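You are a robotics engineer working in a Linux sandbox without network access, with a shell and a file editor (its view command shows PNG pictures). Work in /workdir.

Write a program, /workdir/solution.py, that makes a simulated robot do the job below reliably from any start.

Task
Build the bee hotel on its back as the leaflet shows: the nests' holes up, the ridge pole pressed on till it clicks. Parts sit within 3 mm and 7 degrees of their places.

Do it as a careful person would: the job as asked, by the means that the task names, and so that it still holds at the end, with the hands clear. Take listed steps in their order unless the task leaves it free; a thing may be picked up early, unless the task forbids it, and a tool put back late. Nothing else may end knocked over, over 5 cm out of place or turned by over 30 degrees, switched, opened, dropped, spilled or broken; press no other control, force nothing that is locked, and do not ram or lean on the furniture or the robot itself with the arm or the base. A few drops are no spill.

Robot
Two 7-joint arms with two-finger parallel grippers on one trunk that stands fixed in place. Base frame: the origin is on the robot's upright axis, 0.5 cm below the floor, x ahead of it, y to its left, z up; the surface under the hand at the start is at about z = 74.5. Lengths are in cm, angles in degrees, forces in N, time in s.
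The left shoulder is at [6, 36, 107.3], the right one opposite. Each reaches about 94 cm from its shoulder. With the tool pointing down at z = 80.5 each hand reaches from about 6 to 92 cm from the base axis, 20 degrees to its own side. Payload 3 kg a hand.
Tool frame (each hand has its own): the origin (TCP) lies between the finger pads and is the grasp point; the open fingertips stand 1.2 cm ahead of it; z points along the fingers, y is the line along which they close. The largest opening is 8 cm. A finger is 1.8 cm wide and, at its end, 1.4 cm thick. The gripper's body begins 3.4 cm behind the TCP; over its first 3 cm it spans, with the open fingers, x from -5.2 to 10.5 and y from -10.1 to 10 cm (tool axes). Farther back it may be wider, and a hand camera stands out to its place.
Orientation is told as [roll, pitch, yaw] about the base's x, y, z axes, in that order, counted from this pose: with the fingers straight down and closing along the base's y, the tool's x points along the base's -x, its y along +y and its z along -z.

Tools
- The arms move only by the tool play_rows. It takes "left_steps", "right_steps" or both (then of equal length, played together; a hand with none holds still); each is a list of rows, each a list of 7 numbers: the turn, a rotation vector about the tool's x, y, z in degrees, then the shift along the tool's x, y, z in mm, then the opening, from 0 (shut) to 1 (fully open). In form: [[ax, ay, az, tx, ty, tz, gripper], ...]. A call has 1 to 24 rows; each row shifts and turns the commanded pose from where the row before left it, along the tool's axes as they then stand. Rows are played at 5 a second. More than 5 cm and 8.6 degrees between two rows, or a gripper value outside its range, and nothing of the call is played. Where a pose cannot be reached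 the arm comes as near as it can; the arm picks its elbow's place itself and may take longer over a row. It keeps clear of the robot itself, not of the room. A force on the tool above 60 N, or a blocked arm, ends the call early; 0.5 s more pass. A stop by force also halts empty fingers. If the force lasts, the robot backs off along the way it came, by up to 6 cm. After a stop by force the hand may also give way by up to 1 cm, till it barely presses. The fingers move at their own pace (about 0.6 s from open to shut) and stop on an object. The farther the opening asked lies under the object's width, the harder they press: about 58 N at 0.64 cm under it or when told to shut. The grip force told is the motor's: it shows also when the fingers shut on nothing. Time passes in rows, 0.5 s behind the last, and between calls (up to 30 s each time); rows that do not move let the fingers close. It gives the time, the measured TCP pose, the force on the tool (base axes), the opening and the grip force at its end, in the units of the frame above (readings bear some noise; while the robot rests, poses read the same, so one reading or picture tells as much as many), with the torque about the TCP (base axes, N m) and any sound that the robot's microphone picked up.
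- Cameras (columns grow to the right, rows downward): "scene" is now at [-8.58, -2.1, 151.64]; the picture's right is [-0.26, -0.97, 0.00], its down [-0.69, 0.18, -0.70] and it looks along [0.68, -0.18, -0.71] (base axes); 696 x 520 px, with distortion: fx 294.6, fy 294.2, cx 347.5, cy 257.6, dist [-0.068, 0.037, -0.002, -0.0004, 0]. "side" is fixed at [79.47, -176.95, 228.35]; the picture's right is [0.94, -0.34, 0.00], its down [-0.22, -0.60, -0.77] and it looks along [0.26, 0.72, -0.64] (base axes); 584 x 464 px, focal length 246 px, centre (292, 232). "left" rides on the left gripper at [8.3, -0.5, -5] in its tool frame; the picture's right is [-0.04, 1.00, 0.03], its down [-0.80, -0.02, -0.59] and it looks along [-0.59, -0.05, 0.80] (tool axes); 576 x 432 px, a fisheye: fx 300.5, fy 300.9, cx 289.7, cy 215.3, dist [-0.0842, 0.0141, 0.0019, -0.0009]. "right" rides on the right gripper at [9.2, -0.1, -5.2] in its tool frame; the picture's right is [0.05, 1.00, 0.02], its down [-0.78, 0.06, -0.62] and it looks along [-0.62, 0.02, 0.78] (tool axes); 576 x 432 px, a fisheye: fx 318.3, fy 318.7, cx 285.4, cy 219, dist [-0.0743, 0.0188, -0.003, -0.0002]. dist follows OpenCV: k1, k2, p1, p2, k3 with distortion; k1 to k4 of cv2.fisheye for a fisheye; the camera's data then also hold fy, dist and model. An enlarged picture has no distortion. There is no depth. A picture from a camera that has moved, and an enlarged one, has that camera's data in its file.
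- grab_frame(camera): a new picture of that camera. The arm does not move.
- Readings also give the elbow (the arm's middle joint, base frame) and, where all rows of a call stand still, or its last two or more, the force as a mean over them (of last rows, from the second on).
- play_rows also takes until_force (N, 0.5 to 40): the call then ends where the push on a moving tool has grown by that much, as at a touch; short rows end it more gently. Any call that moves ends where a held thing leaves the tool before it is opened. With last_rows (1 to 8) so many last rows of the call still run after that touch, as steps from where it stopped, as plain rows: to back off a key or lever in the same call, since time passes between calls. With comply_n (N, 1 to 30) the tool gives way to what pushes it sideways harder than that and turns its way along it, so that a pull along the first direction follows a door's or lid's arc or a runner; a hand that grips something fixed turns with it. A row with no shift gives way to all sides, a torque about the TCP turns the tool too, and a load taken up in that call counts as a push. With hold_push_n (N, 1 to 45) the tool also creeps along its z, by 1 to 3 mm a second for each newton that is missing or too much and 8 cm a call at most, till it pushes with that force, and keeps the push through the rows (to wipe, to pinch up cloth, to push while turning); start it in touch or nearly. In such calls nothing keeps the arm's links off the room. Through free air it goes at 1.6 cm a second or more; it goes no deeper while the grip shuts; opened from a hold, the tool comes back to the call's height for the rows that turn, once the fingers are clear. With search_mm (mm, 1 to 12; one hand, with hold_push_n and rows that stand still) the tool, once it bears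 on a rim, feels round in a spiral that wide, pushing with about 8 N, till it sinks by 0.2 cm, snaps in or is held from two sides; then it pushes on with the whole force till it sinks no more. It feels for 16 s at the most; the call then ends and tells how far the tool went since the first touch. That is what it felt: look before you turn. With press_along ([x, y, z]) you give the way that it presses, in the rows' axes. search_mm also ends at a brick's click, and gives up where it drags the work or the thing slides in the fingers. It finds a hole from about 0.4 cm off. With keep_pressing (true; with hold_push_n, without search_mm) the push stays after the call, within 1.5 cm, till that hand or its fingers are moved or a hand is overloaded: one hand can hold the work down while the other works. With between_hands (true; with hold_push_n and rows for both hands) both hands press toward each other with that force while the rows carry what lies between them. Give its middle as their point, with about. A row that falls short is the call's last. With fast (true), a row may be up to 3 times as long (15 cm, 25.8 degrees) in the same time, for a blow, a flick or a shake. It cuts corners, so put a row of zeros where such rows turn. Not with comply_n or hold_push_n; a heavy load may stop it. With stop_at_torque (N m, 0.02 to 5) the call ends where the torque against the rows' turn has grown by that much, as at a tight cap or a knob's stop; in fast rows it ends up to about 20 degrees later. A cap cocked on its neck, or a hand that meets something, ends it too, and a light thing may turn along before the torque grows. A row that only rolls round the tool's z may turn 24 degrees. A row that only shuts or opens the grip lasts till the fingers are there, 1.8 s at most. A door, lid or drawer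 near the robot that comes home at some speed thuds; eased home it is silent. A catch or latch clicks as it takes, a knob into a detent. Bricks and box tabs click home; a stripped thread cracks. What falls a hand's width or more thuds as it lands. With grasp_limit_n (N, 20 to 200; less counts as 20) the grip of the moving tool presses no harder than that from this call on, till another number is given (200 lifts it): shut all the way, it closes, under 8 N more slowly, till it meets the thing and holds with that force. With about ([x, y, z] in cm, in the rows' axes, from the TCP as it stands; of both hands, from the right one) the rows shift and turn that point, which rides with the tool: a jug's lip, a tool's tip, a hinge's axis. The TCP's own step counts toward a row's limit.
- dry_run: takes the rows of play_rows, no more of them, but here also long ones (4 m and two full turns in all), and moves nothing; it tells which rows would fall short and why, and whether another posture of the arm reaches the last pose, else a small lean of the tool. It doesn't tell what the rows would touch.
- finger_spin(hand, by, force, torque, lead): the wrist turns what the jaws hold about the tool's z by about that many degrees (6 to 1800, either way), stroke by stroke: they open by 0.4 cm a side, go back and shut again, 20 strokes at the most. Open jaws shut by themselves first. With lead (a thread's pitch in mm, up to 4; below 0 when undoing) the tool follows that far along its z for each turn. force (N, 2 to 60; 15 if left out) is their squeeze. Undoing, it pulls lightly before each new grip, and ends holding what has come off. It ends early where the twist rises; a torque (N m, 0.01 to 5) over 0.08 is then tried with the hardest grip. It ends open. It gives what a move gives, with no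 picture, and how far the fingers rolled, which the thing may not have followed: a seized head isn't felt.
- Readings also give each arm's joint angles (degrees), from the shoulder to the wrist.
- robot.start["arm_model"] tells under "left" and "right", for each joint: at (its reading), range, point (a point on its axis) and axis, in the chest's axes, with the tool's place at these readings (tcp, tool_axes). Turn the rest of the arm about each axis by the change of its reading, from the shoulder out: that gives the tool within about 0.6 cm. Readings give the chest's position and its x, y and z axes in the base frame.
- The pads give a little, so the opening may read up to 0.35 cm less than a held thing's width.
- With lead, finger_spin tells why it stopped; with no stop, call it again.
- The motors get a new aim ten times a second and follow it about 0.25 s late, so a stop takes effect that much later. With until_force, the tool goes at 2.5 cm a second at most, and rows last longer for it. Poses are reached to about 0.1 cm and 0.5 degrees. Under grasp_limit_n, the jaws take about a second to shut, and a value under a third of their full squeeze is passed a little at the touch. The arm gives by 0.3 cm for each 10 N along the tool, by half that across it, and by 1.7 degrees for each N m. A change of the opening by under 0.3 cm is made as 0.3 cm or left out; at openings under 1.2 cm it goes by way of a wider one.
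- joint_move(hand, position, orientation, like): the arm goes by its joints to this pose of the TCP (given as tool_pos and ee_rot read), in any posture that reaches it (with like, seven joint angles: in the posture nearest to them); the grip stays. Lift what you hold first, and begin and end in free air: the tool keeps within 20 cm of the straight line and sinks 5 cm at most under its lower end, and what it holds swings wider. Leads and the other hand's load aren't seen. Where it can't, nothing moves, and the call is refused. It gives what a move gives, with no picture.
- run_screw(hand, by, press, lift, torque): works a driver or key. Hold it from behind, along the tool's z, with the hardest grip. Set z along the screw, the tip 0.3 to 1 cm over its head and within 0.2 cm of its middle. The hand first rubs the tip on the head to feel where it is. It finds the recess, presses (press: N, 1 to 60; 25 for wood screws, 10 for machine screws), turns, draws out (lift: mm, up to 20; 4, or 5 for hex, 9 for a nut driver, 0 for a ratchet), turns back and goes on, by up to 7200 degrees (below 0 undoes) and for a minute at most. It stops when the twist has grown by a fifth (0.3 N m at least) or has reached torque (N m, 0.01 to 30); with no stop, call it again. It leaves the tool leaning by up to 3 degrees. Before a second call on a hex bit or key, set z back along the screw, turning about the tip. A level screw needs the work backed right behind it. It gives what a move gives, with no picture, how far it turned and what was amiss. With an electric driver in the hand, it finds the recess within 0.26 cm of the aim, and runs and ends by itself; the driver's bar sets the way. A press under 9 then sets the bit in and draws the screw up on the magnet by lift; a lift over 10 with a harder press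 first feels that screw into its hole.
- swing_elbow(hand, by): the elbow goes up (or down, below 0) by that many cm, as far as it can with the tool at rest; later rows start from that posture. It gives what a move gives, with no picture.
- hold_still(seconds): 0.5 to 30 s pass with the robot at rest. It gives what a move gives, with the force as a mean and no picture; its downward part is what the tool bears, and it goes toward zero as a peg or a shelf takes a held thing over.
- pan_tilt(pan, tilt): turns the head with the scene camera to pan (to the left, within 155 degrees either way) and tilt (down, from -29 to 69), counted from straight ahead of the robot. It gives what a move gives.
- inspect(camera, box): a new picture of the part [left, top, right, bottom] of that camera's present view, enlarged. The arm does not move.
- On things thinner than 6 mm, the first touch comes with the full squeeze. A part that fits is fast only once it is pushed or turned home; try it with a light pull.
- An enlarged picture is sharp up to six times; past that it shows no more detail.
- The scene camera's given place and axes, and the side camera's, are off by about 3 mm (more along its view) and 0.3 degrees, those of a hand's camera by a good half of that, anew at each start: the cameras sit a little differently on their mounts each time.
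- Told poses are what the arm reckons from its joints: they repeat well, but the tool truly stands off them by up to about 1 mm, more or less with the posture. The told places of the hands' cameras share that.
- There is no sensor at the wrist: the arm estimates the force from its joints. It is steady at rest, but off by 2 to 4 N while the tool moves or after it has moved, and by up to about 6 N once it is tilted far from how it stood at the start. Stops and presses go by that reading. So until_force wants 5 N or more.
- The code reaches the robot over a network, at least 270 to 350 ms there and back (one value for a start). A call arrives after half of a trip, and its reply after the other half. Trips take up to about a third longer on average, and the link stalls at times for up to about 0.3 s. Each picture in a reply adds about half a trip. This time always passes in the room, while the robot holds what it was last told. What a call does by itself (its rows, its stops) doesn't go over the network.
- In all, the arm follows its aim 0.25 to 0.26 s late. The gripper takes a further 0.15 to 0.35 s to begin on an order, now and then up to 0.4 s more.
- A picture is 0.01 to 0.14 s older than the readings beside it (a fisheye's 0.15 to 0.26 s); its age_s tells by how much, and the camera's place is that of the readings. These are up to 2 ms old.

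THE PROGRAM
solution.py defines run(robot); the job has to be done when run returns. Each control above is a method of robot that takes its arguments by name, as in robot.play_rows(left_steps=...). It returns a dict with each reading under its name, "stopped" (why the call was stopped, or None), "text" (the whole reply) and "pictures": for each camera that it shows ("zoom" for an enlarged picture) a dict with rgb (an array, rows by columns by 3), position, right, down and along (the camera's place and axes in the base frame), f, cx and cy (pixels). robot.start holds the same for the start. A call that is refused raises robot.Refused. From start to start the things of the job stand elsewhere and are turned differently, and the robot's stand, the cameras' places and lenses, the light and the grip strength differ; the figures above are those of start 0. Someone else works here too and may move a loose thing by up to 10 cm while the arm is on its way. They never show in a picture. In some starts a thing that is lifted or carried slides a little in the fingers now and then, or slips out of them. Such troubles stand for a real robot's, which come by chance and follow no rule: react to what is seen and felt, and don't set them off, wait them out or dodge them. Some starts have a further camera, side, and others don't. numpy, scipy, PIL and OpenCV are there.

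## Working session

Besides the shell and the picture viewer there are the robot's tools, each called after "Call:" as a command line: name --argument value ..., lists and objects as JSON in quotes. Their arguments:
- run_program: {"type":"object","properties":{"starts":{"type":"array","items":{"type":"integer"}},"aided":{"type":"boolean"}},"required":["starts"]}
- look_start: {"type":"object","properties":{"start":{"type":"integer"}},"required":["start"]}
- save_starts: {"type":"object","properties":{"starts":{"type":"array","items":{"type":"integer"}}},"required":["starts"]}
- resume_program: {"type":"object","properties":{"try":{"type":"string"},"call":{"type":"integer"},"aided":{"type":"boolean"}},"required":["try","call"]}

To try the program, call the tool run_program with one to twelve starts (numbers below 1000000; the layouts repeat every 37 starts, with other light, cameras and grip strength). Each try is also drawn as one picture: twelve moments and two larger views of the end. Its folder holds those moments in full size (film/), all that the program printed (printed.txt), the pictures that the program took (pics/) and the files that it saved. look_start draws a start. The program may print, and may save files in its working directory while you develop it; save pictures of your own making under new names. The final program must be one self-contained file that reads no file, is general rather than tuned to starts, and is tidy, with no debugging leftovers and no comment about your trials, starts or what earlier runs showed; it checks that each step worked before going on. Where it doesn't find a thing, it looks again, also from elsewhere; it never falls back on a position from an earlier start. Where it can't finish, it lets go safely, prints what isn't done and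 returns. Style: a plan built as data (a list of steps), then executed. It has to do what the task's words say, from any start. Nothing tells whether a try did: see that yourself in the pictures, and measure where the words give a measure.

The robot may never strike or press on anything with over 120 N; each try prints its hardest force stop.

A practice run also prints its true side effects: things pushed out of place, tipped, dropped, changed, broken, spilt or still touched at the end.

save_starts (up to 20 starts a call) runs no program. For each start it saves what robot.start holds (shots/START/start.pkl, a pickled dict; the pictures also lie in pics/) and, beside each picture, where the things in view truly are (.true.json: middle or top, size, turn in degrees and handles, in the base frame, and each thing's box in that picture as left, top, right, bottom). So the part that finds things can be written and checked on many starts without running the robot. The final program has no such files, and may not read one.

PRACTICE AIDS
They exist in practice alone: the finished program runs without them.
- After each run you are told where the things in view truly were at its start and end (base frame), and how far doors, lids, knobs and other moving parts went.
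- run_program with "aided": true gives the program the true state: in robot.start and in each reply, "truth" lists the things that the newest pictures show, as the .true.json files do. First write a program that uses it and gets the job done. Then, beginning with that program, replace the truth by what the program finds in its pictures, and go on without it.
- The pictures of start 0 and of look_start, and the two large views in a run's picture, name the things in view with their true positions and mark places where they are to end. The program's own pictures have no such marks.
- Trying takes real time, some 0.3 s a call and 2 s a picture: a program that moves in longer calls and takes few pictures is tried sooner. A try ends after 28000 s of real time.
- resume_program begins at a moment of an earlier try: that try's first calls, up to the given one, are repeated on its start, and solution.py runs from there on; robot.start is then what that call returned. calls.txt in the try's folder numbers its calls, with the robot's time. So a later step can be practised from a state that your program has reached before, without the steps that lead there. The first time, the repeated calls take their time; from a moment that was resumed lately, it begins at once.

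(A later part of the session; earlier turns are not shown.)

```bash
cd /workdir; sed -n 1020,1440p solution.py
```

```text
WORK_AREA = np.array([(32.0, -84.0), (102.0, 76.0)])
SURE = 0.42


def grid(area, spacing, heights):
    return box(*(np.arange(low, high, spacing) for low, high in area.T), heights)


def area_seen(view, height):
    points = grid(WORK_AREA, 2.0, [height])
    points = points[view.frames(view.project(points)) & (unit(view.eye - points)[:, 2] > 0.5), :2]
    return np.array([points.min(axis=0) - 3, points.max(axis=0) + 3]) if len(points) else WORK_AREA / 9


def belief(found):
    """How well a picture bears a thing out; SURE and more means that it is there."""
    return found.edges * min(1.0, 0.3 + found.colour)


def best_first(scored):
    return sorted(scored, key=lambda entry: -entry[0])


class Bench:
    """What is known of the table and the things on it."""

    def __init__(self):
        self.shapes = make_shapes()
        self.cheeks = {kind: make_cheeks(self.shapes[kind].size) for kind in RACKED}
        self.table, self.shell, self.leaflet = USUAL_TABLE, None, None
        self.parts, self.racks = [], []
        self.let_downs = []                   # places where a part seemed to be, and was not
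        self.footprints = np.zeros((0, 2))    # points that are known to be on the table

    def imagined(self):
        """A copy on which things can be moved in thought."""
        other = copy.copy(self)
        other.shell, other.parts = copy.copy(self.shell), [copy.copy(part) for part in self.parts]
        for part in other.parts:
            part.known_way_up = True
        return other

    def without(self, parts):
        other = copy.copy(self)
        other.parts = [part for part in self.parts if part not in parts]
        return other

    def things(self, but=None):
        things = [thing for thing in [self.shell, self.leaflet, *self.parts, *self.racks] if thing and thing is not but]
        if but and but.kind == "hotel":
            return [thing for thing in things if thing.seat is None and thing is not self.shell]
        return things

    def hotel(self):
        """The shell with what is built in, as one thing; the nests and the roof sit too loosely to go by."""
        shape = self.shell.shape
        for part in self.parts:
            if part.seat is not None:
                shape = shape.joined(part.shape, part.seat, drawn=part.kind not in (*NESTS, "roof board"))
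        return Thing("hotel", shape, self.shell.at, self.shell.scale)

    def loose(self, kind):
        """The parts of a kind that are not built in yet: first those that stand, and those near the shell."""
        parts = [part for part in self.parts if part.kind == kind and part.seat is None]
        return sorted(parts, key=lambda part: (not part.stands, gap(part.at, self.shell.at)))

    def missing(self):
        counts = {kind: count - sum(part.kind == kind for part in self.parts) for kind, count in KIT.items()}
        return {kind: count for kind, count in counts.items() if count}

    def in_shell(self, seat):
        return self.shell.at @ scaled(seat, self.shell.scale)

    def shift_shell(self, at):
        self.shell.at = at
        for part in self.parts:
            if part.seat is not None:
                part.at = self.in_shell(part.seat)

    def add(self, part):
        self.parts.append(part)
        self.racks += [part.rack] if part.rack else []
        self.footprints = np.vstack([self.footprints, part.place(part.shape.corners)[:, :2]])

    def forget(self, part):
        self.parts.remove(part)
        self.let_downs.append(part.middle)
        self.racks = [rack for rack in self.racks if rack is not part.rack]

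    def inset(self, points):
        """How far the points lie inside what is known to be table."""
        sides = ConvexHull(self.footprints).equations
        return -(points @ sides[:, :2].T + sides[:, 2]).max(axis=-1)

    def find_leaflet(self, views):
        """Finds the leaflet as the face that is paler all round than what lies just beyond its border."""
        depth, width, height = LEAFLET
        rim = border(rectangle(5, 5))[::4]
        sides = [(depth, 0, height), (0, width, 0)]
        inner, outer = ((rim[:, 0] + way * 0.4 * rim[:, 1] + (5, 0)) / 10 @ sides for way in (1, -1))
        places, yaws = grid(np.array([(60, -60), (112, 50)]), 2.0, [self.table]), np.arange(-45, 46, 5)
        scores = np.zeros((len(yaws), len(places)))
        for view in views:
            pale = np.log(cv2.GaussianBlur(view.image.min(axis=2), (0, 0), 1.5) + 15)
            for row, yaw in enumerate(yaws):
                near, far = (view.project(places[:, None] + apply(turn(Z * yaw), points)) for points in (inner, outer))
                contrast = np.clip(sample(pale, near) - sample(pale, far), -0.3, 0.7)
                scores[row] += np.mean(contrast * view.frames(far), axis=1)
        row, column = np.unravel_index(scores.argmax(), scores.shape)
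        if scores.max() > 0.1 * len(views):
            self.leaflet = Thing("leaflet", self.shapes["leaflet"], flat_pose(*places[column], yaws[row]), 1.0)
            fit(self.leaflet, views, play=(0.8, 0.8, 0.5, 0.1, 1.0, 2.0), scale_play=0.02)

    def find_shell(self, views):
        """Finds the shell by its square rim, turned as the pictures agree, or as little as may be once it is known."""
        shape, known, rated = self.shapes["shell"], self.shell, []
        scales = (known.scale,) if known else (0.88, 0.92, 0.96, 1.0, 1.04, 1.08)
        areas = {view: area_seen(view, self.table + RIM) for view in views}
        spots = [(*found, view) for view, area in areas.items()
                 for found in spot(shape, shape.upright, view, self.table, scales, area, 2)]
        for (_, at, scale, view), quarter in itertools.product(best_first(spots)[:5], range(4)):
            shell = Thing("shell", shape, at @ turn(Z * 90 * quarter), scale)
            if not known or angle_between(known.at, shell.at) < 50:
                built = [part.copy(shell.at @ scaled(part.seat, scale)) for part in self.parts if part.seat is not None]
                fit(shell, [view], built, scale_play=0.0 if known else 0.02)
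                found = match(shell, view, built)
                if view.frames(view.project(shell.skin)).mean() > 0.85 and belief(found) > SURE:
                    rated.append((belief(found) * (1 if built else found.share), shell))

        def backing(entry):
            own, shell = entry
            alike = [score for score, other in rated
                     if gap(other.at, shell.at) < 2 and angle_between(other.at, shell.at) < 10]
            return (sum(alike) + SURE) / (len(alike) + 1), own

        if rated:
            _, shell = max(rated, key=backing)
            self.shell = known or shell
            self.shift_shell(shell.at)
            self.footprints = np.vstack([self.footprints, shell.place(shape.corners)[:, :2]])
        return bool(rated)

    def beliefs(self, part, views):
        """How well each of the pictures that should show a part bears it out."""
        others = [*self.things(but=part), *filter(None, [part.rack])]
        for view in views:
            if view.frames(view.project(part.middle)) and match(part, view, others).share > 0.4:
                trial = part.copy(part.at)
                fit(trial, [view], others, STANDING if part.kind not in RACKED else LOOSELY)
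                yield belief(match(trial, view, others))

    def is_gone(self, part, views):
        return max(self.beliefs(part, views), default=1) < SURE

    def sightings(self, kind, view, usual):
        """What may be parts of this kind in a picture, resting as they usually do or else otherwise."""
        shape, scale = self.shapes[kind], self.shell.scale
        rests = [(shape.upright, RACK_FLOOR * scale)] * (kind in RACKED) + [(rest, 0) for rest in shape.rests[:2]]
        rests = rests[::-1] if kind == "ridge pole" else rests
        for rest, raised in rests[:1] if usual else rests[1:]:
            area, count = area_seen(view, self.table + rest.height), 12 if shape.colour == "white" else KIT[kind] + 3
            for score, at, _ in spot(shape, rest, view, self.table + raised, (scale,), area, count):
                part = Thing(kind, shape, at, scale)
                if not self.taken(part):
                    part.rack = Thing("rack", self.cheeks[kind], at, scale) if raised else None
                    others = [*self.things(), *filter(None, [part.rack])]
                    fit(part, [view], others)
                    found = match(part, view, others)
                    if found.share > 0.4 and belief(found) > SURE:
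                        yield score * belief(found), part, view

    def taken(self, part):
        """Whether the room that a part would take up is that of something known."""
        core = part.middle + 0.7 * (part.skin[::7] - part.middle)
        return any(np.mean(thing.depth(core) < (-0.1 if thing.kind == "rack" else 0.15)) > 0.05
                   for thing in self.things())

    def find_parts(self, views):
        """Adds those of the missing parts that the pictures agree on; a plain shape takes more evidence."""
        for usual, kind in itertools.product((True, False), KIT):
            if kind not in self.missing():
                continue
            sightings = [found for view in views for found in self.sightings(kind, view, usual)]
            rated = []
            for score, part, view in best_first(sightings):
                if all(np.linalg.norm(other.middle - part.middle) > 1.2 for _, other in rated):
                    beliefs = list(self.beliefs(part, [other for other in views if other is not view]))
                    doubt = sum(np.linalg.norm(place - part.middle) < 3 for place in self.let_downs)
                    rated.append((score + (sum(beliefs) + 0.4) / (len(beliefs) + 1) - 0.15 * doubt, part))
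            for evidence, part in best_first(rated):
                enough = 0.65 if kind in NESTS and part.stands else 0.95
                if kind in self.missing() and evidence > enough and not self.taken(part):
                    self.add(part)

    def find_stray(self, kind, views):
        """Looks for a part that lies anyhow where its colour shows from all sides, first near where one was lost."""
        shape, scale = self.shapes[kind], self.shell.scale
        stains = {view: view.stains(shape.colour, self.things()) for view in views}
        spans = [*WORK_AREA.T, (self.table, self.table + 9)]
        points = np.stack(np.meshgrid(*(np.arange(*span, 0.8) for span in spans)), axis=-1)
        framed = np.array([view.frames(view.project(points)) for view in views])
        votes = np.sum(framed * [sample(image, view.project(points)) for view, image in stains.items()], axis=0)
        labels, count = ndimage.label(votes > 0.45 * (framed.sum(axis=0) + 2))
        patches = [points[labels == label] for label in range(1, count + 1)]
        seeds = [patch.mean(axis=0) for patch in patches if len(patch) > 15]
        for seed in sorted(seeds, key=lambda seed: np.linalg.norm(seed - [self.shell.middle, *self.let_downs][-1]))[:6]:
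            near = {view: image for view, image in stains.items() if view.frames(view.project(seed))}
            if len(near) > 1:
                part = Thing(kind, shape, tumble(shape, scale, seed, near), scale)
                fit(part, list(near), self.things(), ANYHOW, searches=2)
                if np.mean([0.2, *self.beliefs(part, views)]) > SURE + 0.1 and not self.taken(part):
                    part.known_way_up = False
                    self.add(part)
                    break

    def find_perched(self, kind, views):
        """Looks by its face for a nest that has dropped into a cell of the shell, or leans in its mouth."""
        shape, scale, things = self.shapes[kind], self.shell.scale, self.things()
        views = [view for view in views if view.frames(view.project(self.shell.middle))]
        area, up = self.shell.at[:2, 3] + [[-12], [12]], pose(Z * NEST[2] * scale)
        known, faces, rated = [(part.at @ up)[:3, 3] for part in self.parts if part.kind in NESTS], [], []
        for view, raised in itertools.product(views, np.linspace(FLOOR, RIM, 4)):
            for score, at, _ in spot(shape, shape.upright, view, self.table + raised, (scale,), area, KIT[kind] + 1):
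                way = unit((at @ up)[:3, 3] - view.eye)
                if all(np.linalg.norm(np.cross(point - view.eye, way)) > 1.2 for point in known):
                    faces.append((score, at @ up))
        for (_, face), lean in itertools.product(best_first(faces)[:12], [(0, 0), *ring(22, 6)]):
            part = Thing(kind, shape, face @ turn((*lean, 0)) @ inverse(up), scale)
            fit(part, views, things, np.multiply(ANYHOW, 1.5), face, searches=2)
            if part.stands and not self.taken(part):
                matches = [match(part, view, things) for view in views]
                shares = [found.share for found in matches]
                rated.append((np.dot([belief(found) for found in matches], shares) / (sum(shares) + 0.3), part))
        for evidence, part in best_first(rated)[:1]:
            if evidence > SURE:
                self.add(part)

    def cloud(self, but=None):
        """Points on top of everything that stands on the table."""
        points = np.vstack([np.zeros((0, 3)), *(thing.skin for thing in self.things(but))])
        points = points[np.argsort(-points[:, 2])]
        return points[np.unique(np.rint(points[:, :2] / 0.15) @ (1, 1e4), return_index=True)[1]]


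# ---------------------------------------------------------------------------- routes


def hand_points(opening, spacing=3.0):
    return np.vstack([box(*(np.linspace(a, b, int((b - a) / spacing) + 2) for a, b in zip(low, high)))
                      for low, high in hand_boxes(opening)])


BODY_CORNERS = np.vstack([box(*corners.T) for corners in hand_boxes(0)[6:]])


def raised_to(tool, level):
    return shifted(tool, Z * max(0.0, level - tool[2, 3]))


def headroom(bench, arm, floor):
    """A function that tells how high a tool pose has to be for the hand and its load to pass over everything."""
    corner, cloud, relief = np.array([0, -130]), bench.cloud(but=arm.load), np.full((160, 260), floor)

    def cells(points):
        return tuple(np.clip(np.rint(points[:, :2] - corner), 0, np.subtract(relief.shape, 1)).astype(int).T)

    np.maximum.at(relief, cells(cloud), cloud[:, 2])
    relief = ndimage.maximum_filter(relief, 3) + 1.3
    points = hand_points(max(arm.asked, arm.opening))
    if arm.load:
        points = np.vstack([points, apply(inverse(arm.tool), arm.load.skin)])

    def level(tool):
        placed = np.vstack([apply(tool, points), arm.wrist(tool) + box(*[(-4, -1.5, 1.5, 4)] * 2, [-WRIST_RADIUS])])
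        return tool[2, 3] + np.max(relief[cells(placed)] - placed[:, 2])

    return level


def skim(bench, arm, goal):
    """How far a load gets without being lifted higher: toward its goal, and away from the table's edge."""
    level, ends = headroom(bench, arm, bench.table), [arm.tool]
    for x, y in ring(1, 24):
        ray = (shifted(arm.tool, (x * far, y * far, 0)) for far in range(1, 50))
        ends += list(itertools.takewhile(lambda tool: arm.reaches(tool) and level(tool) < tool[2, 3], ray))[:-2]
    return min(ends, key=lambda tool: np.linalg.norm((tool - goal)[:2, 3]) - 2 * min(bench.inset(tool[:2, 3]), 15))


def route(bench, arm, goal):
    """Waypoints that take the hand and its load to a pose, as low as things allow and round the leaflet."""
    movable = [part for part in bench.parts if part.seat is None and part is not arm.load and not part.rack]
    needed = headroom(bench, arm, bench.table + max((part.rest.height for part in movable), default=0))
    start, best = arm.tool, (np.inf, None)
    for bend in (0, 10, 20, 30):
        straight = arm.between(start, goal, stride=2)
        halfway = straight[len(straight) // 2]
        ends = [start, *[shifted(halfway, -bend * arm.outward(halfway[:3, 3]))] * bool(bend), goal]
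        way = [tool for a, b in zip(ends, ends[1:]) for tool in arm.between(a, b, stride=1.5)]
        level = max(map(needed, way))
        cost = level + 0.15 * bend + 100 * any(arm.stretch(raised_to(tool, level)) > FULL_STRETCH + 0.3 for tool in way)
        best = min(best, (cost, [raised_to(tool, level) for tool in ends] + [goal]), key=lambda entry: entry[0])
        if level < bench.table + 20 and cost < level + 50:
            break
    return best[1]


def box_gap(points, boxes, enough):
    """How far these boxes stay from the points, up to a gap that is enough."""
    low, high = boxes.transpose(1, 0, 2)
    for k in (2, 0, 1):
        points = points[(points[:, k] > low[:, k].min() - enough) & (points[:, k] < high[:, k].max() + enough)]
    beyond = np.maximum(np.maximum(low[..., None] - points.T, points.T - high[..., None]), 0)
    return np.sqrt(np.einsum("ijk,ijk->ik", beyond, beyond).min(initial=enough ** 2))


def clearance(arm, tool, opening, cloud):
    """How far the fingers on their way down, and how far the rest of the hand, stay from these points."""
    cloud = cloud[cloud[:, 2] > min(tool[2, 3] - 4, apply(tool, BODY_CORNERS)[:, 2].min() - 1.5)]
    passed = cloud[(cloud[:, 2] > tool[2, 3]) & (np.abs(cloud[:, :2] - tool[:2, 3]).max(axis=1) < 7)]
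    points = apply(inverse(tool), np.vstack([cloud, *(passed - Z * by for by in (1.5, 3, 4.5))]))
    boxes, offsets = hand_boxes(opening), cloud - arm.wrist(tool)
    wrist = np.sqrt(np.einsum("ij,ij->i", offsets, offsets).min(initial=1e4)) - WRIST_RADIUS
    return box_gap(points, boxes[:6], 2.0), min(box_gap(points, boxes[6:], 2.0), wrist)


# ---------------------------------------------------------------------------- the plan

# A part's seat is in the shell's frame.  It meets its guide at the height "entry", and till then
# it comes down "aside" further out, clear of its neighbours.  It may be turned by "period".
# Where it is "snug", a finger has to nudge a nest aside, and the jaws open as little as they can.
Step = namedtuple("Step", "kind seat period entry aside snug clicks", defaults=[RIM, 0.0, False, False])
ANY_WAY = 15

PLAN = [
    *(Step("white divider", flat_pose(0, side * PITCH / 2, FLOOR), 180) for side in (1, -1)),
    *(Step("green divider", flat_pose(side * PITCH / 2, 0, FLOOR, 90), 180) for side in (1, -1)),
    Step("nest block", flat_pose(0, 0, FLOOR), 180),
    *(Step("cane bundle", flat_pose(x, y, FLOOR), ANY_WAY) for x, y in ring(PITCH, 4)),
    *(Step("drilled log", flat_pose(x, y, FLOOR), ANY_WAY) for x, y in rectangle(PITCH, PITCH)),
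    Step("gable block", flat_pose(0, GABLE_PEG[1] - GABLE_BORE, FLOOR), 360, PEG_TOP, 0.5, snug=True),
    *(Step("roof board", roof_seat(side), 180, PEG_TOP, 0.3) for side in (1, -1)),
    Step("ridge pole", flat_pose(0, RIDGE_PEG, FLOOR), ANY_WAY, PEG_TOP, 0.5, clicks=True),
]

# A hold is the part's pose in the tool frame.
Grip = namedtuple("Grip", "cost arm hold clamp")
# One carry of a part: to its "seat", where it is let go so far "short" of the floor, to the other
# "hand", which takes it "next", or to a better place on the "table"; or else a "shove" along the table.
Hop = namedtuple("Hop", "cost grip to goal short next", defaults=[0.0, None])

RELEASE_GAP, SNUG_GAP = 0.6, 0.35
PITCHES = (0, *(way * pitch for pitch in (12, 18, 21, 24, 28, 33, 41) for way in (1, -1)))
MIDDLE = np.array([54.0, 0.0])    # where both hands work at ease
MEETING_HEIGHT = 23.0
FARTHEST = 89.0                   # that a hand gets from its shoulder, along the table


def cheapest(options):
    possible = (option for option in options if option and np.isfinite(option.cost))
    return min(possible, key=lambda option: option.cost, default=None)


@functools.lru_cache(maxsize=64)
def holds(shape, resting, scale):
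    """The ways to hold a part that rests in the given one of its ways: (cost, hold, clamp)."""
    rest, found = shape.rests[resting], []
    for clamp, flip, pitch in itertools.product(rest.clamps, (-90, 90), PITCHES):
        tips = np.multiply(clamp.tips, scale)
        lowest = FINGERTIP * np.cos(np.radians(pitch)) + 0.9 * abs(np.sin(np.radians(pitch)))
        height = max(tips[2] + FINGERTIP - 0.012 * abs(pitch), lowest + 0.15)
        tool = tool_pose((*tips[:2], height), clamp.yaw + flip, clamp.askew) @ turn(Y * pitch)
        hold = inverse(tool) @ scaled(rest.pose, scale)
        if box_gap(apply(hold, shape.skin * scale), hand_boxes(0.0)[6:], 0.2) > 0.15:
            found.append((abs(pitch) / 15 + 2 * max(0, -hold[0, 2]) * (resting == 0) + clamp.cost, hold, clamp))
    return found


def swung(part, grip):
    """The pose that a part takes as the jaws shut on it."""
    frame = pose((part.at @ inverse(grip.hold))[:3, 3], (part.at @ inverse(part.rest.pose))[:3, :3])
    return nudge(np.r_[0, 0, 0, grip.clamp.askew], frame) @ part.at


class Planner:
    """Works out how to get one part from where it is toward its seat."""

    def __init__(self, bench, arms, part, keep_free=np.zeros((0, 3))):
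        self.bench, self.arms, self.part = bench, arms, part
        self.cloud, self.known = np.vstack([bench.cloud(but=part), keep_free]), {}
        self.ground = cKDTree(self.cloud[:, :2])

    def room(self, at):
        """How far the part would stand from its nearest neighbour."""
        skin = self.part.copy(at).skin
        return self.ground.query(skin[::1 + len(skin) // 150, :2], distance_upper_bound=3)[0].min()

    def strain(self, arm, tool, opening):
        """How awkward a pose of the hand is; infinite if it is out of reach or there is no room."""
        key = arm.side, (tool.round(2) + 0.0).tobytes(), opening
            self.known[key] = np.inf
            if arm.reaches(tool) and (points_down(tool) or tool[2, 3] > self.bench.table + 18):
                fingers, body = clearance(arm, tool, opening, self.cloud)
                body = min(body, apply(tool, BODY_CORNERS)[:, 2].min() - self.bench.table)
                if fingers > 0.03 and body > 0.3:
                    self.known[key] = (max(0, arm.stretch(tool) - EASY_STRETCH) + max(0, abs(arm.roll(tool)) - 90) / 60
                                       + 6 * max(0, 0.45 - fingers) + max(0, 1.5 - body) + arm.bad_luck(tool))

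    def strain_at(self, grip, at, clear_by):
        opening = min(FULL_OPENING, grip.clamp.width * self.part.scale + clear_by)
        return self.strain(grip.arm, at @ inverse(grip.hold), opening)

    def grips(self, at, arms=None, costs=(0, SHOVE)):
        """The grips by which the part can be taken from this pose, of the clamps within these costs."""
        part = self.part.copy(at)
        grips = [Grip(cost, arm, hold, clamp) for cost, hold, clamp in holds(part.shape, part.resting, part.scale)
                 if costs[0] <= clamp.cost < costs[1] for arm in arms or self.arms]
        grips = [grip._replace(cost=grip.cost + self.strain_at(grip, at, grip.clamp.slack)) for grip in grips]
        grips = [grip for grip in grips if np.isfinite(grip.cost)
                 and (not grip.clamp.askew.any() or self.room(swung(part, grip)) > 0.4)]
```

```bash
cd /workdir; sed -n 1440,1860p solution.py
```

```text
                 and (not grip.clamp.askew.any() or self.room(swung(part, grip)) > 0.4)]
        return sorted(grips, key=lambda grip: grip.cost)

    def to_seat(self, grips, step):
        best = None
        grips = [grip for grip in grips if grip.clamp.cost < ROUGH and grip.hold[2, 2] < -0.7]
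        for short, yaw in itertools.product(0.35 * np.arange(5, -1, -1), range(0, 360, step.period)):
            seat = step.seat @ turn(Z * yaw)
            at = self.bench.in_shell(shifted(seat, Z * short))
            for grip in grips:
                if not best or grip.cost + 1.5 * short < best.cost:
                    cost = grip.cost + 1.5 * short + self.strain_at(grip, at, -SNUG_GAP if step.snug else RELEASE_GAP)
                    best = cheapest([best, Hop(cost, grip, "seat", seat, short)])
        return best

    def to_hand(self, grips, step):
        """A lying part is turned upright in the air, where the other hand takes it from above."""
        hops = []
        for grip in grips:
            way = inverse(grip.hold)[:3, 2]
            at = flat_pose(*MIDDLE, self.bench.table + MEETING_HEIGHT, -90 * grip.arm.sign - heading(way))
            if (grip.clamp.cost < ROUGH and -0.45 < way[2] < 0.25 and len(hops) < 2
                    and np.isfinite(self.strain_at(grip, at, PICK_GAP))):
                giver = apply(at @ inverse(grip.hold), hand_points(grip.clamp.width + PICK_GAP, spacing=0.6))
                takes = []
                for take in self.grips(at, [arm for arm in self.arms if arm is not grip.arm], costs=(0, ROUGH))[:36]:
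                    room = min(clearance(take.arm, at @ inverse(take.hold), take.clamp.width + PICK_GAP, giver))
                    takes += [take._replace(cost=take.cost + 2 * max(0, 2 - room))] * bool(room > 0.4)
                onward = self.to_seat(takes, step)
                take = onward.grip if onward else cheapest(takes)
                if take:
                    cost = grip.cost + (onward.cost if onward else take.cost + 14)
                    hops.append(Hop(cost, grip, "hand", at, next=take))
        return cheapest(hops)

    def free_spots(self, arms, count=18):
        """Spots on the table that one of these arms reaches, the roomy and central ones first."""
        radius = np.linalg.norm((self.part.skin - self.part.middle)[:, :2], axis=1).max()
        spots = grid(WORK_AREA, 2.0, [0])[:, :2]
        room, inset = self.ground.query(spots)[0], self.bench.inset(spots)
        costs = np.linalg.norm((spots - MIDDLE) * (1.3, 1), axis=1)
        costs -= 4 * np.minimum(room - radius, 5) + 2 * np.minimum(inset, 8)
        far = np.min([np.linalg.norm(spots - arm.shoulder[:2], axis=1) for arm in arms], axis=0)
        costs[(room < 4) | (inset < min(radius, 3)) | (far > FARTHEST)] = np.inf
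        while np.isfinite(costs.min()) and count:
            yield spots[costs.argmin()]
            costs[np.linalg.norm(spots - spots[costs.argmin()], axis=1) < 6] = np.inf
            count -= 1

    def to_table(self, grips, onward=cheapest):
        """A free place from which the hop that onward(grips) gives is possible."""
        best, tried = None, 0
        for x, y in self.free_spots({grip.arm for grip in grips}) if grips else ():
            hops = []
            for yaw in range(0, 360, 20):
                at = flat_pose(x, y, self.bench.table, yaw) @ scaled(self.part.rest.pose, self.part.scale)
                extra = 5 + angle_between(at, self.part.at) / 200
                if self.room(at) > 1.5:
                    reaching = (grip for grip in grips[:50] if grip.arm.reaches(at @ inverse(grip.hold)))
                    hops.append(cheapest(Hop(grip.cost + self.strain_at(grip, at, PICK_GAP) + extra, grip, "table", at)
                                         for grip in itertools.islice(reaching, 8)))
            hops = sorted(filter(None, hops), key=lambda hop: hop.cost)[::3][:4]
            sequels = [onward(self.grips(hop.goal, costs=(0, ROUGH))) for hop in hops]
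            wholes = [hop._replace(cost=hop.cost + then.cost) for hop, then in zip(hops, sequels) if then]
            best = cheapest([best, *wholes])
            tried += bool(hops)
            if tried == 6 or best and best.cost < grips[0].cost + 10 + 2 * tried:
                break
        return best

    def shove(self):
        """A push along its length that takes a lying part to where it can be gripped."""
        part, hops = self.part, []
        length, width = np.ptp(part.rest.outline[:, 0], axis=0) * part.scale
        for end in (-1, 1):
            way = -end * (part.at @ inverse(part.rest.pose))[:3, 0]
            grips = [grip for grip in self.grips(part.at, costs=(SHOVE, np.inf)) if grip.clamp.tips[0] * end > 0]
            for far in np.arange(1.5, 18, 1.5) if grips else ():
                goal, middle = shifted(part.at, way * far), (part.middle + way * far)[:2]
                room = self.ground.query(middle + way[:2] * length / 2)[0]
                if room < width / 2 - 0.4 or self.bench.inset(middle) < -1:
                    break
                for then, grip in itertools.product(self.grips(goal)[:1], grips[:8]):
                    cost = grip.cost + self.strain_at(grip, shifted(goal, 2 * way), 0) + far / 4 + then.cost
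                    hops.append(Hop(cost, grip, "shove", goal))
        return cheapest(hops)

    def aside(self, held=None):
        return self.to_table([held] if held else self.grips(self.part.at))

    def next_hop(self, step, held=None):
        grips = [held] if held else self.grips(self.part.at)
        onward = functools.partial(self.to_seat if self.part.stands else self.to_hand, step=step)
        hop = onward(grips) if self.part.known_way_up else None
        if hop and (held or hop.cost < 8):
            return hop
        return cheapest([hop, self.to_table(grips, onward)]) or (None if held else self.shove())


def stays(thing):
    """Whether a thing is better left where it is till its turn comes, or for good."""
    return thing.kind in ("rack", "leaflet", *RACKED) and thing.seat is None


def clearing(bench, arms, part, staying=()):
    """The parts to take up in turn, each with its grip, so as to get at this one last; none if that cannot be done."""

    def grips(gone):
        planner = Planner(bench.without(gone), arms, part)
        return {(grip.arm, grip.hold.tobytes()): grip for grip in planner.grips(part.at)}

    possible = grips([])
    if possible or len(staying) > 1:
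        return {part: grip for grip in list(possible.values())[:1]}
    near = [other for other in bench.parts
            if other.seat is None and other not in (part, *staying) and gap(other.at, part.at) < 30]
    beside, options = {other: grips(set(near) - {other}) for other in near}, {}
    for key, grip in grips(near).items():
        options.setdefault(tuple(other for other in near if key not in beside[other]), grip)
    for others in sorted(options, key=lambda others: sum(1 + 2 * stays(other) for other in others))[:4]:
        turns = {}
        for other in others:
            turns.update({} if other in turns else clearing(bench.without(turns), arms, other, (part, *staying)))
        if turns.keys() >= set(others):
            return {**turns, part: options[others]}
    return {}


def next_move(bench, arms, step):
    """The part to carry next for a step, and its hop: one of the step's kind, or else a neighbour in its way."""
    parts = bench.loose(step.kind)
    for part in parts:
        hop = Planner(bench, arms, part).next_hop(step)
        if hop:
            return part, hop
    for part in parts:
        turns = clearing(bench, arms, part)
        if len(turns) > 1:
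            first = next(iter(turns))
            tools = [other.at @ inverse(grip.hold) for other, grip in turns.items()]
            hands = np.vstack([apply(tool, hand_points(FULL_OPENING)) for tool in tools])
            hop = Planner(bench, arms, first, hands[hands[:, 2] < bench.table + 10] * (1, 1, 0)).aside()
            if hop:
                return first, hop
    return None, None


def rehearse(bench, arms, steps):
    """What these steps would cost on an imagined bench; a nest is taken to be easy once it is gripped."""
    cost = 0.0
    for step in steps:
        part = None
        if step.kind in NESTS:
            part = next((part for part in bench.loose(step.kind) if clearing(bench, arms, part)), None)
            cost += 0 if part else 100
        for _ in range(0 if step.kind in NESTS else 5):
            part, hop = next_move(bench, arms, step)
            if hop and hop.to == "hand":
                cost += hop.grip.cost + 1
                part.at = hop.goal
                hop = Planner(bench, arms, part).next_hop(step, hop.next)
            if not hop or hop.to == "seat":
                cost += hop.cost if hop else 100
                break
            cost += hop.grip.cost + 1
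            part.at = hop.goal
        for part in [part] if part and part.kind == step.kind else bench.loose(step.kind)[:1]:
            part.seat, part.at = step.seat, bench.in_shell(step.seat)
    return cost


# Sliding the shell along some poses, held or pushed by a wall, once the parts in the way are off the swept area.
Drag = namedtuple("Drag", "cost grip way in_the_way swept")


def floor_plan(shell):
    return ConvexHull(shell.shape.corners[:, :2] * shell.scale)


def shell_moves(bench, arms, steps):
    """Shifts and turns of the shell, each with a rough cost of building it there, best first."""
    shell, outline = bench.shell, floor_plan(bench.shell)
    moves = box(np.arange(-26, 7, 2), np.arange(-20, 25, 2), np.arange(-120, 121, 15))
    costs = 3 * moves.any(axis=1) + 0.1 * np.hypot(*moves[:, :2].T) + 0.02 * np.abs(moves[:, 2])
    middles = (shell.at[:2, 3] + moves[:, :2]) @ (1, 1j)
    spins = np.exp(1j * np.radians(heading(shell.at[:3, 0]) + moves[:, 2]))

    def seen_from_shell(points):
        return (np.atleast_2d(points)[:, :2] @ (1, 1j) - middles[:, None]) / spins[:, None]

    def distances(point, others):
        return np.abs(seen_from_shell(others) - shell.scale * complex(*point[:2])).min(axis=1)

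    corners = np.r_[1j * PLATE_TIP * shell.scale, outline.points[outline.vertices] @ (1, 1j)]
    corners = middles[:, None] + spins[:, None] * corners
    overhang = np.maximum(0, -bench.inset(np.dstack([corners.real, corners.imag])))
    costs += np.where(overhang.max(axis=1) > 4, np.inf, 2 * overhang[:, 0] ** 2)
    for thing in filter(stays, bench.things()):
        corners = seen_from_shell(thing.place(thing.shape.corners))
        room = np.max([corners.real * x + corners.imag * y + offset for x, y, offset in outline.equations], axis=0)
        costs[(room.min(axis=1) < 0.3) & moves.any(axis=1)] = np.inf
    for step in steps:
        fetches = [max((np.linalg.norm((part.middle - arm.shoulder)[:2]) for part in bench.loose(step.kind)), default=0)
                   for arm in arms]
        costs += np.min([np.interp(distances(step.seat[:3, 3], arm.shoulder), (75, 79, 80, 120), (0, 2.5, 8, 60))
                         + (fetch > max(min(fetches), 78)) * (3 if step.kind in RACKED else 0.6)
                         for arm, fetch in zip(arms, fetches)], axis=0)
        if bench.leaflet:
            foot = bench.leaflet.skin[bench.leaflet.shape.skin[:, 2] < 0.1][::3]
            costs += np.maximum(0, 11 - distances(step.seat[:3, 3], foot))
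    for pole in bench.loose("ridge pole"):
        level = pole.at @ inverse(scaled(pole.rest.pose, pole.scale))
        hand = apply(level, box([0], np.linspace(-9, 9, 7), [0]))
        costs += np.maximum(0, 4 - np.min([distances(point, hand) for point in ring(11, 16, (0, 2))], axis=0))
    return [(costs[index], moves[index]) for index in np.argsort(costs)]


def drag_by(bench, move, grips):
    """How the shell can be shifted and turned by so much, if it can."""
    shell = bench.shell
    grips = [grip for grip in grips if grip.clamp.cost < SHOVE
             or not move[2] and unit(move) @ (shell.at @ turn(Z * grip.clamp.yaw))[:3, 1] > 0.97]
    if not grips:
        return None
    count = int(max(np.hypot(*move[:2]) / 2, abs(move[2]) / 7.5)) + 2
    way = [shifted(shell.at, (*some[:2], 0)) @ turn(Z * some[2]) for some in np.linspace(0, move, count)[1:]]
    sides = floor_plan(shell).equations

    def room(thing, poses):
        points = thing.skin[::max(1, len(thing.shape.skin) // 150)]
        return min((apply(inverse(at), points)[:, :2] @ sides[:, :2].T + sides[:, 2]).max(axis=1).min() for at in poses)

    around = [thing for thing in bench.things(but=shell) if thing.seat is None]
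    met = [thing for thing in around if room(thing, way) < min(1.2, room(thing, [shell.at]) - 0.3)]
    if any(map(stays, met)):
        return None
    others = np.vstack([thing.skin for thing in around if thing not in met])
    for grip in grips:
        tools = [at @ inverse(grip.hold) for at in way]
        if all(map(grip.arm.reaches, tools)) and all(min(clearance(grip.arm, tool, 3, others)) > 0.5 for tool in tools):
            floor = shell.shape.skin[shell.shape.skin[:, 2] < 0.1][::5] * shell.scale
            return Drag(grip.cost / 2 + 2 * len(met), grip, way, met, np.vstack([apply(at, floor) for at in way]))
    return None


def rehearse_drag(bench, arms, drag, steps):
    imagined = bench.imagined()
    for part in drag.in_the_way:
        twin = imagined.parts[bench.parts.index(part)]
        hop = Planner(imagined, arms, twin, drag.swept).aside()
        if not hop:
            return np.inf
        twin.at = hop.goal
    imagined.shift_shell(drag.way[-1])
    return rehearse(imagined, arms, steps)


def plan_drag(bench, arms, steps):
    """Where the shell had best be slid so that the seats and the parts are in reach; None if it may stay."""
    planner = Planner(bench, arms, bench.shell)
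    grips = planner.grips(bench.shell.at)[:30] + planner.grips(bench.shell.at, costs=(SHOVE, np.inf))[:30]
    moves = shell_moves(bench, arms, steps)
    least = next(cost for cost, move in moves if not move.any()) + rehearse(bench.imagined(), arms, steps) / 2
    best, tried = None, []
    for cost, move in moves[:1500]:
        if cost + 3 > least or len(tried) == (5 if least < 50 else 12):
            break
        drag = all(np.linalg.norm((move - other) / (1, 1, 5)) > 5 for other in tried) and drag_by(bench, move, grips)
        if drag and cost + drag.cost + 3 < least:
            tried.append(move)
            total = cost + drag.cost + rehearse_drag(bench, arms, drag, steps) / 2
            if total < least:
                best, least = drag, total
    return best


# ---------------------------------------------------------------------------- looking about

SURVEY_HEIGHT = 117.0
SURVEY_SPOTS = ((49, 58), (68, 48), (49, 35), (68, 16), (49, 12))
SPOT_ACROSS = (46, -12)    # on the other arm's side, for when that one is laden
# The looks at the shell that tell how a camera sits: distance, yaw off the arm's line, slant.
GAUGING_LOOKS = ((34, 0, 30), (18, 0, 48), (20, 0, 4), (19, 45, 46), (20, 90, 24), (19, -45, 46),
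                 (20, -100, 36), (19, -180, 24), (30, -180, 4))
# How far a pose is likely to be off, how far it may be, and the match that ends the search at once.
Plays = namedtuple("Plays", "narrow wide enough")
ON_TABLE = Plays((0.25, 0.25, 0.15, 0.1, 0.1, 3.0), (0.6, 0.6, 0.2, 0.1, 0.1, 12.0), 0.72)
OFF_TABLE = Plays(LOOSELY, (0.4, 0.4, 0.4, 3.0, 3.0, 10.0), 0.72)
IN_FINGERS = Plays((0.12, 0.04, 0.08, 0.3, 0.5, 1.0), (0.5, 0.12, 0.5, 0.7, 5.0, 3.0), 0.92)
TURNED = Plays(LOOSELY, (0.8, 0.8, 0.5, 5.0, 5.0, 20.0), 0.8)
IN_SEAT = Plays((0.08, 0.08, 0.06, 0.3, 0.3, 1.5), (0.2, 0.2, 1.2, 2.0, 2.0, 10.0), 0.7)
SHELL_PLAYS = Plays((0.15, 0.15, 0.15, 0.03, 0.03, 0.6), (0.8, 0.8, 0.2, 0.03, 0.03, 4.0), 0.62)
SCATTER = np.random.default_rng(1).permuted(np.linspace([-1.25] * 6, 1.25, 16), axis=0)
HOLE_SHADE = 0.6    # a hole is less like the face round it than this


class Scout:
    """Moves the arms about and keeps the bench up to date."""

    def __init__(self, robot):
        self.arms = [Arm(robot, side) for side in ("left", "right")]
        self.bench = Bench()
        self.witness = None    # the arm that stands by to watch the other one
        self.wary = False      # whether the step in hand has had a hitch

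    def go(self, arm, goal):
        """A hand that lies level, or is to, tips over at a place where its wrist has room."""
        self.witness = None if arm is self.witness else self.witness
        tipping = points_down(arm.tool) != points_down(goal)
        roomy = tool_pose((MIDDLE[0], 28 * arm.sign, self.bench.table + MEETING_HEIGHT + 3), -90 * arm.sign)
        for stop in [roomy] * bool(tipping) + [goal]:
            if arm.load and arm.load.skin[:, 2].min() < self.bench.table + 3 and gap(arm.tool, stop) > 5:
                arm.move(skim(self.bench, arm, stop), stride=2.5)
            arm.move(*route(self.bench, arm, stop), stride=3.0 if arm.load else 4.5)

    def park(self, arm):
        """Takes an arm out of the other's way, and unwinds it; a load stays over the table."""
        height = self.bench.table + (18 if arm.load and not arm.wound_up() else 39)
        home = tool_pose((34, 58 * arm.sign, height))
        if arm.load:
            spots = grid(WORK_AREA, 2.0, [height])
            home = tool_pose(min(spots[self.bench.inset(spots[:, :2]) > 2], key=lambda spot: gap(pose(spot), home)))
        try:
            if gap(arm.tool, home) > 3:
                self.go(arm, home)
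        except Setback as trouble:
            if isinstance(trouble, Lost) or arm.tool[2, 3] < self.bench.table + 16:
                raise
        if arm.wound_up(60 if arm.load else 15) or gap(arm.tool, home) > 3:
            arm.unwind(raised_to(home, self.bench.table + 39))

    def travel(self, arm, goal, meeting=None):
        if not self.witness or self.witness is arm or gap(arm.tool, goal) > 4 or angle_between(arm.tool, goal) > 15:
            for other in self.arms:
                if other not in (arm, meeting) or other.wound_up() and not other.load:
                    self.park(other)
        self.go(arm, goal)

    def look_from(self, arm, tool, points=None):
        arm.asked = arm.asked if arm.load else FULL_OPENING
        self.travel(arm, tool)
        return arm.look(points)

    def can_look_from(self, arm, tool):
        return (arm.reaches(tool, FULL_STRETCH - 1) and not arm.bad_luck(tool) and tool[2, 3] > self.bench.table + 12
                and min(clearance(arm, tool, FULL_OPENING, self.bench.cloud())) > 1.9)

    def overview(self, shift=(0, 0)):
        """Enlarged pictures of the whole table; the leaflet is looked for on the way."""
        views, wide, free = [], [], [arm for arm in self.arms if not arm.load]
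        spots = SURVEY_SPOTS if len(free) > 1 else (*SURVEY_SPOTS, SPOT_ACROSS)
        for arm, (x, y) in itertools.product(free, np.add(spots, shift)):
            stretch = [(x + ahead, y * arm.sign, USUAL_TABLE + 4) for ahead in (-11, 48)]
            views.append(self.look_from(arm, tool_pose((x, y * arm.sign, SURVEY_HEIGHT)), stretch))
            if not self.bench.leaflet and x < 60 and y < 45:
                wide.append(arm.look())
        if wide:
            self.bench.find_leaflet(wide)
        return views

    def gauge(self, arm):
        """Measures the shell's size and place, and how the arm's camera sits, from several sides."""
        bench, shell, views = self.bench, self.bench.shell, []
        for distance, yaw, slant in GAUGING_LOOKS:
            point = shell.place((0, 2, RIM))
            tool = arm.aimed_at(point, distance, heading(arm.outward(point)) + yaw * arm.sign, slant)
            if self.can_look_from(arm, tool):
                views.append(self.look_from(arm, tool, shell.skin if distance > 25 else None))
        if len(views) < 2:
            return
        trial, doubt = shell.copy(shell.at), 0.15 if any(other.gauged for other in self.arms) else 1.0
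        for some in (views[:1], views[:2], views):
            fit(trial, some, bench.things(but=shell), (0.4, 0.4, 0.5 * doubt, 0.03, 0.03, 1.0),
                scale_play=0.015 * doubt, lens=len(some) > 1, searches=2)
        if np.mean([belief(match(trial, view, bench.things(but=shell))) for view in views]) < SURE:
            arm.lens_fix = np.eye(4)
            raise Lost("the shell is not where it was seen")
        for thing in [shell, *bench.parts]:
            thing.scale = trial.scale
        bench.shift_shell(trial.at)
        bench.table, arm.gauged = trial.at[2, 3], len(views) > 4

    def survey(self):
        """Finds the shell and the loose parts, from other places too if one is missing."""
        bench, seen = self.bench, False
        for shift in ((0, 0), (7, -7), (-6, 8)):
            views = self.overview(shift)
            seen |= bench.find_shell(views)
            if seen:
                if not any(arm.gauged for arm in self.arms):
                    self.gauge(self.nearest_first(bench.shell)[0])
                for part in list(bench.parts):
                    if part.seat is None and not self.holder(part) and bench.is_gone(part, views):
                        bench.forget(part)
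                bench.find_parts(views)
                for kind in bench.missing():
                    if kind in NESTS:
                        bench.find_perched(kind, views)
                for kind in bench.missing() if any(shift) else ():
                    bench.find_stray(kind, views)
                if not bench.missing():
                    return
        if not seen:
            raise Lost("the shell is nowhere to be seen")

    def nearest_first(self, thing):
        return sorted(self.arms, key=lambda arm: np.linalg.norm(arm.shoulder - thing.middle))

    def holder(self, part):
        return next((arm for arm in self.arms if arm.load is part), None)

    def plays(self, thing):
        level = thing.at @ inverse(scaled(thing.rest.pose, thing.scale))
        return ON_TABLE if level[2, 2] > 0.999 and level[2, 3] < self.bench.table + 0.4 else OFF_TABLE

    def screens(self, thing):
        """What may hide a thing from a camera."""
        return self.bench.things(but=thing) + [Hand(arm.tool, arm.opening) for arm in self.arms if arm.load]

    def refit(self, thing, views, plays, frame=None):
        """A thing's pose as some pictures show it: within the narrow play, unless the wide one fits clearly better."""
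```

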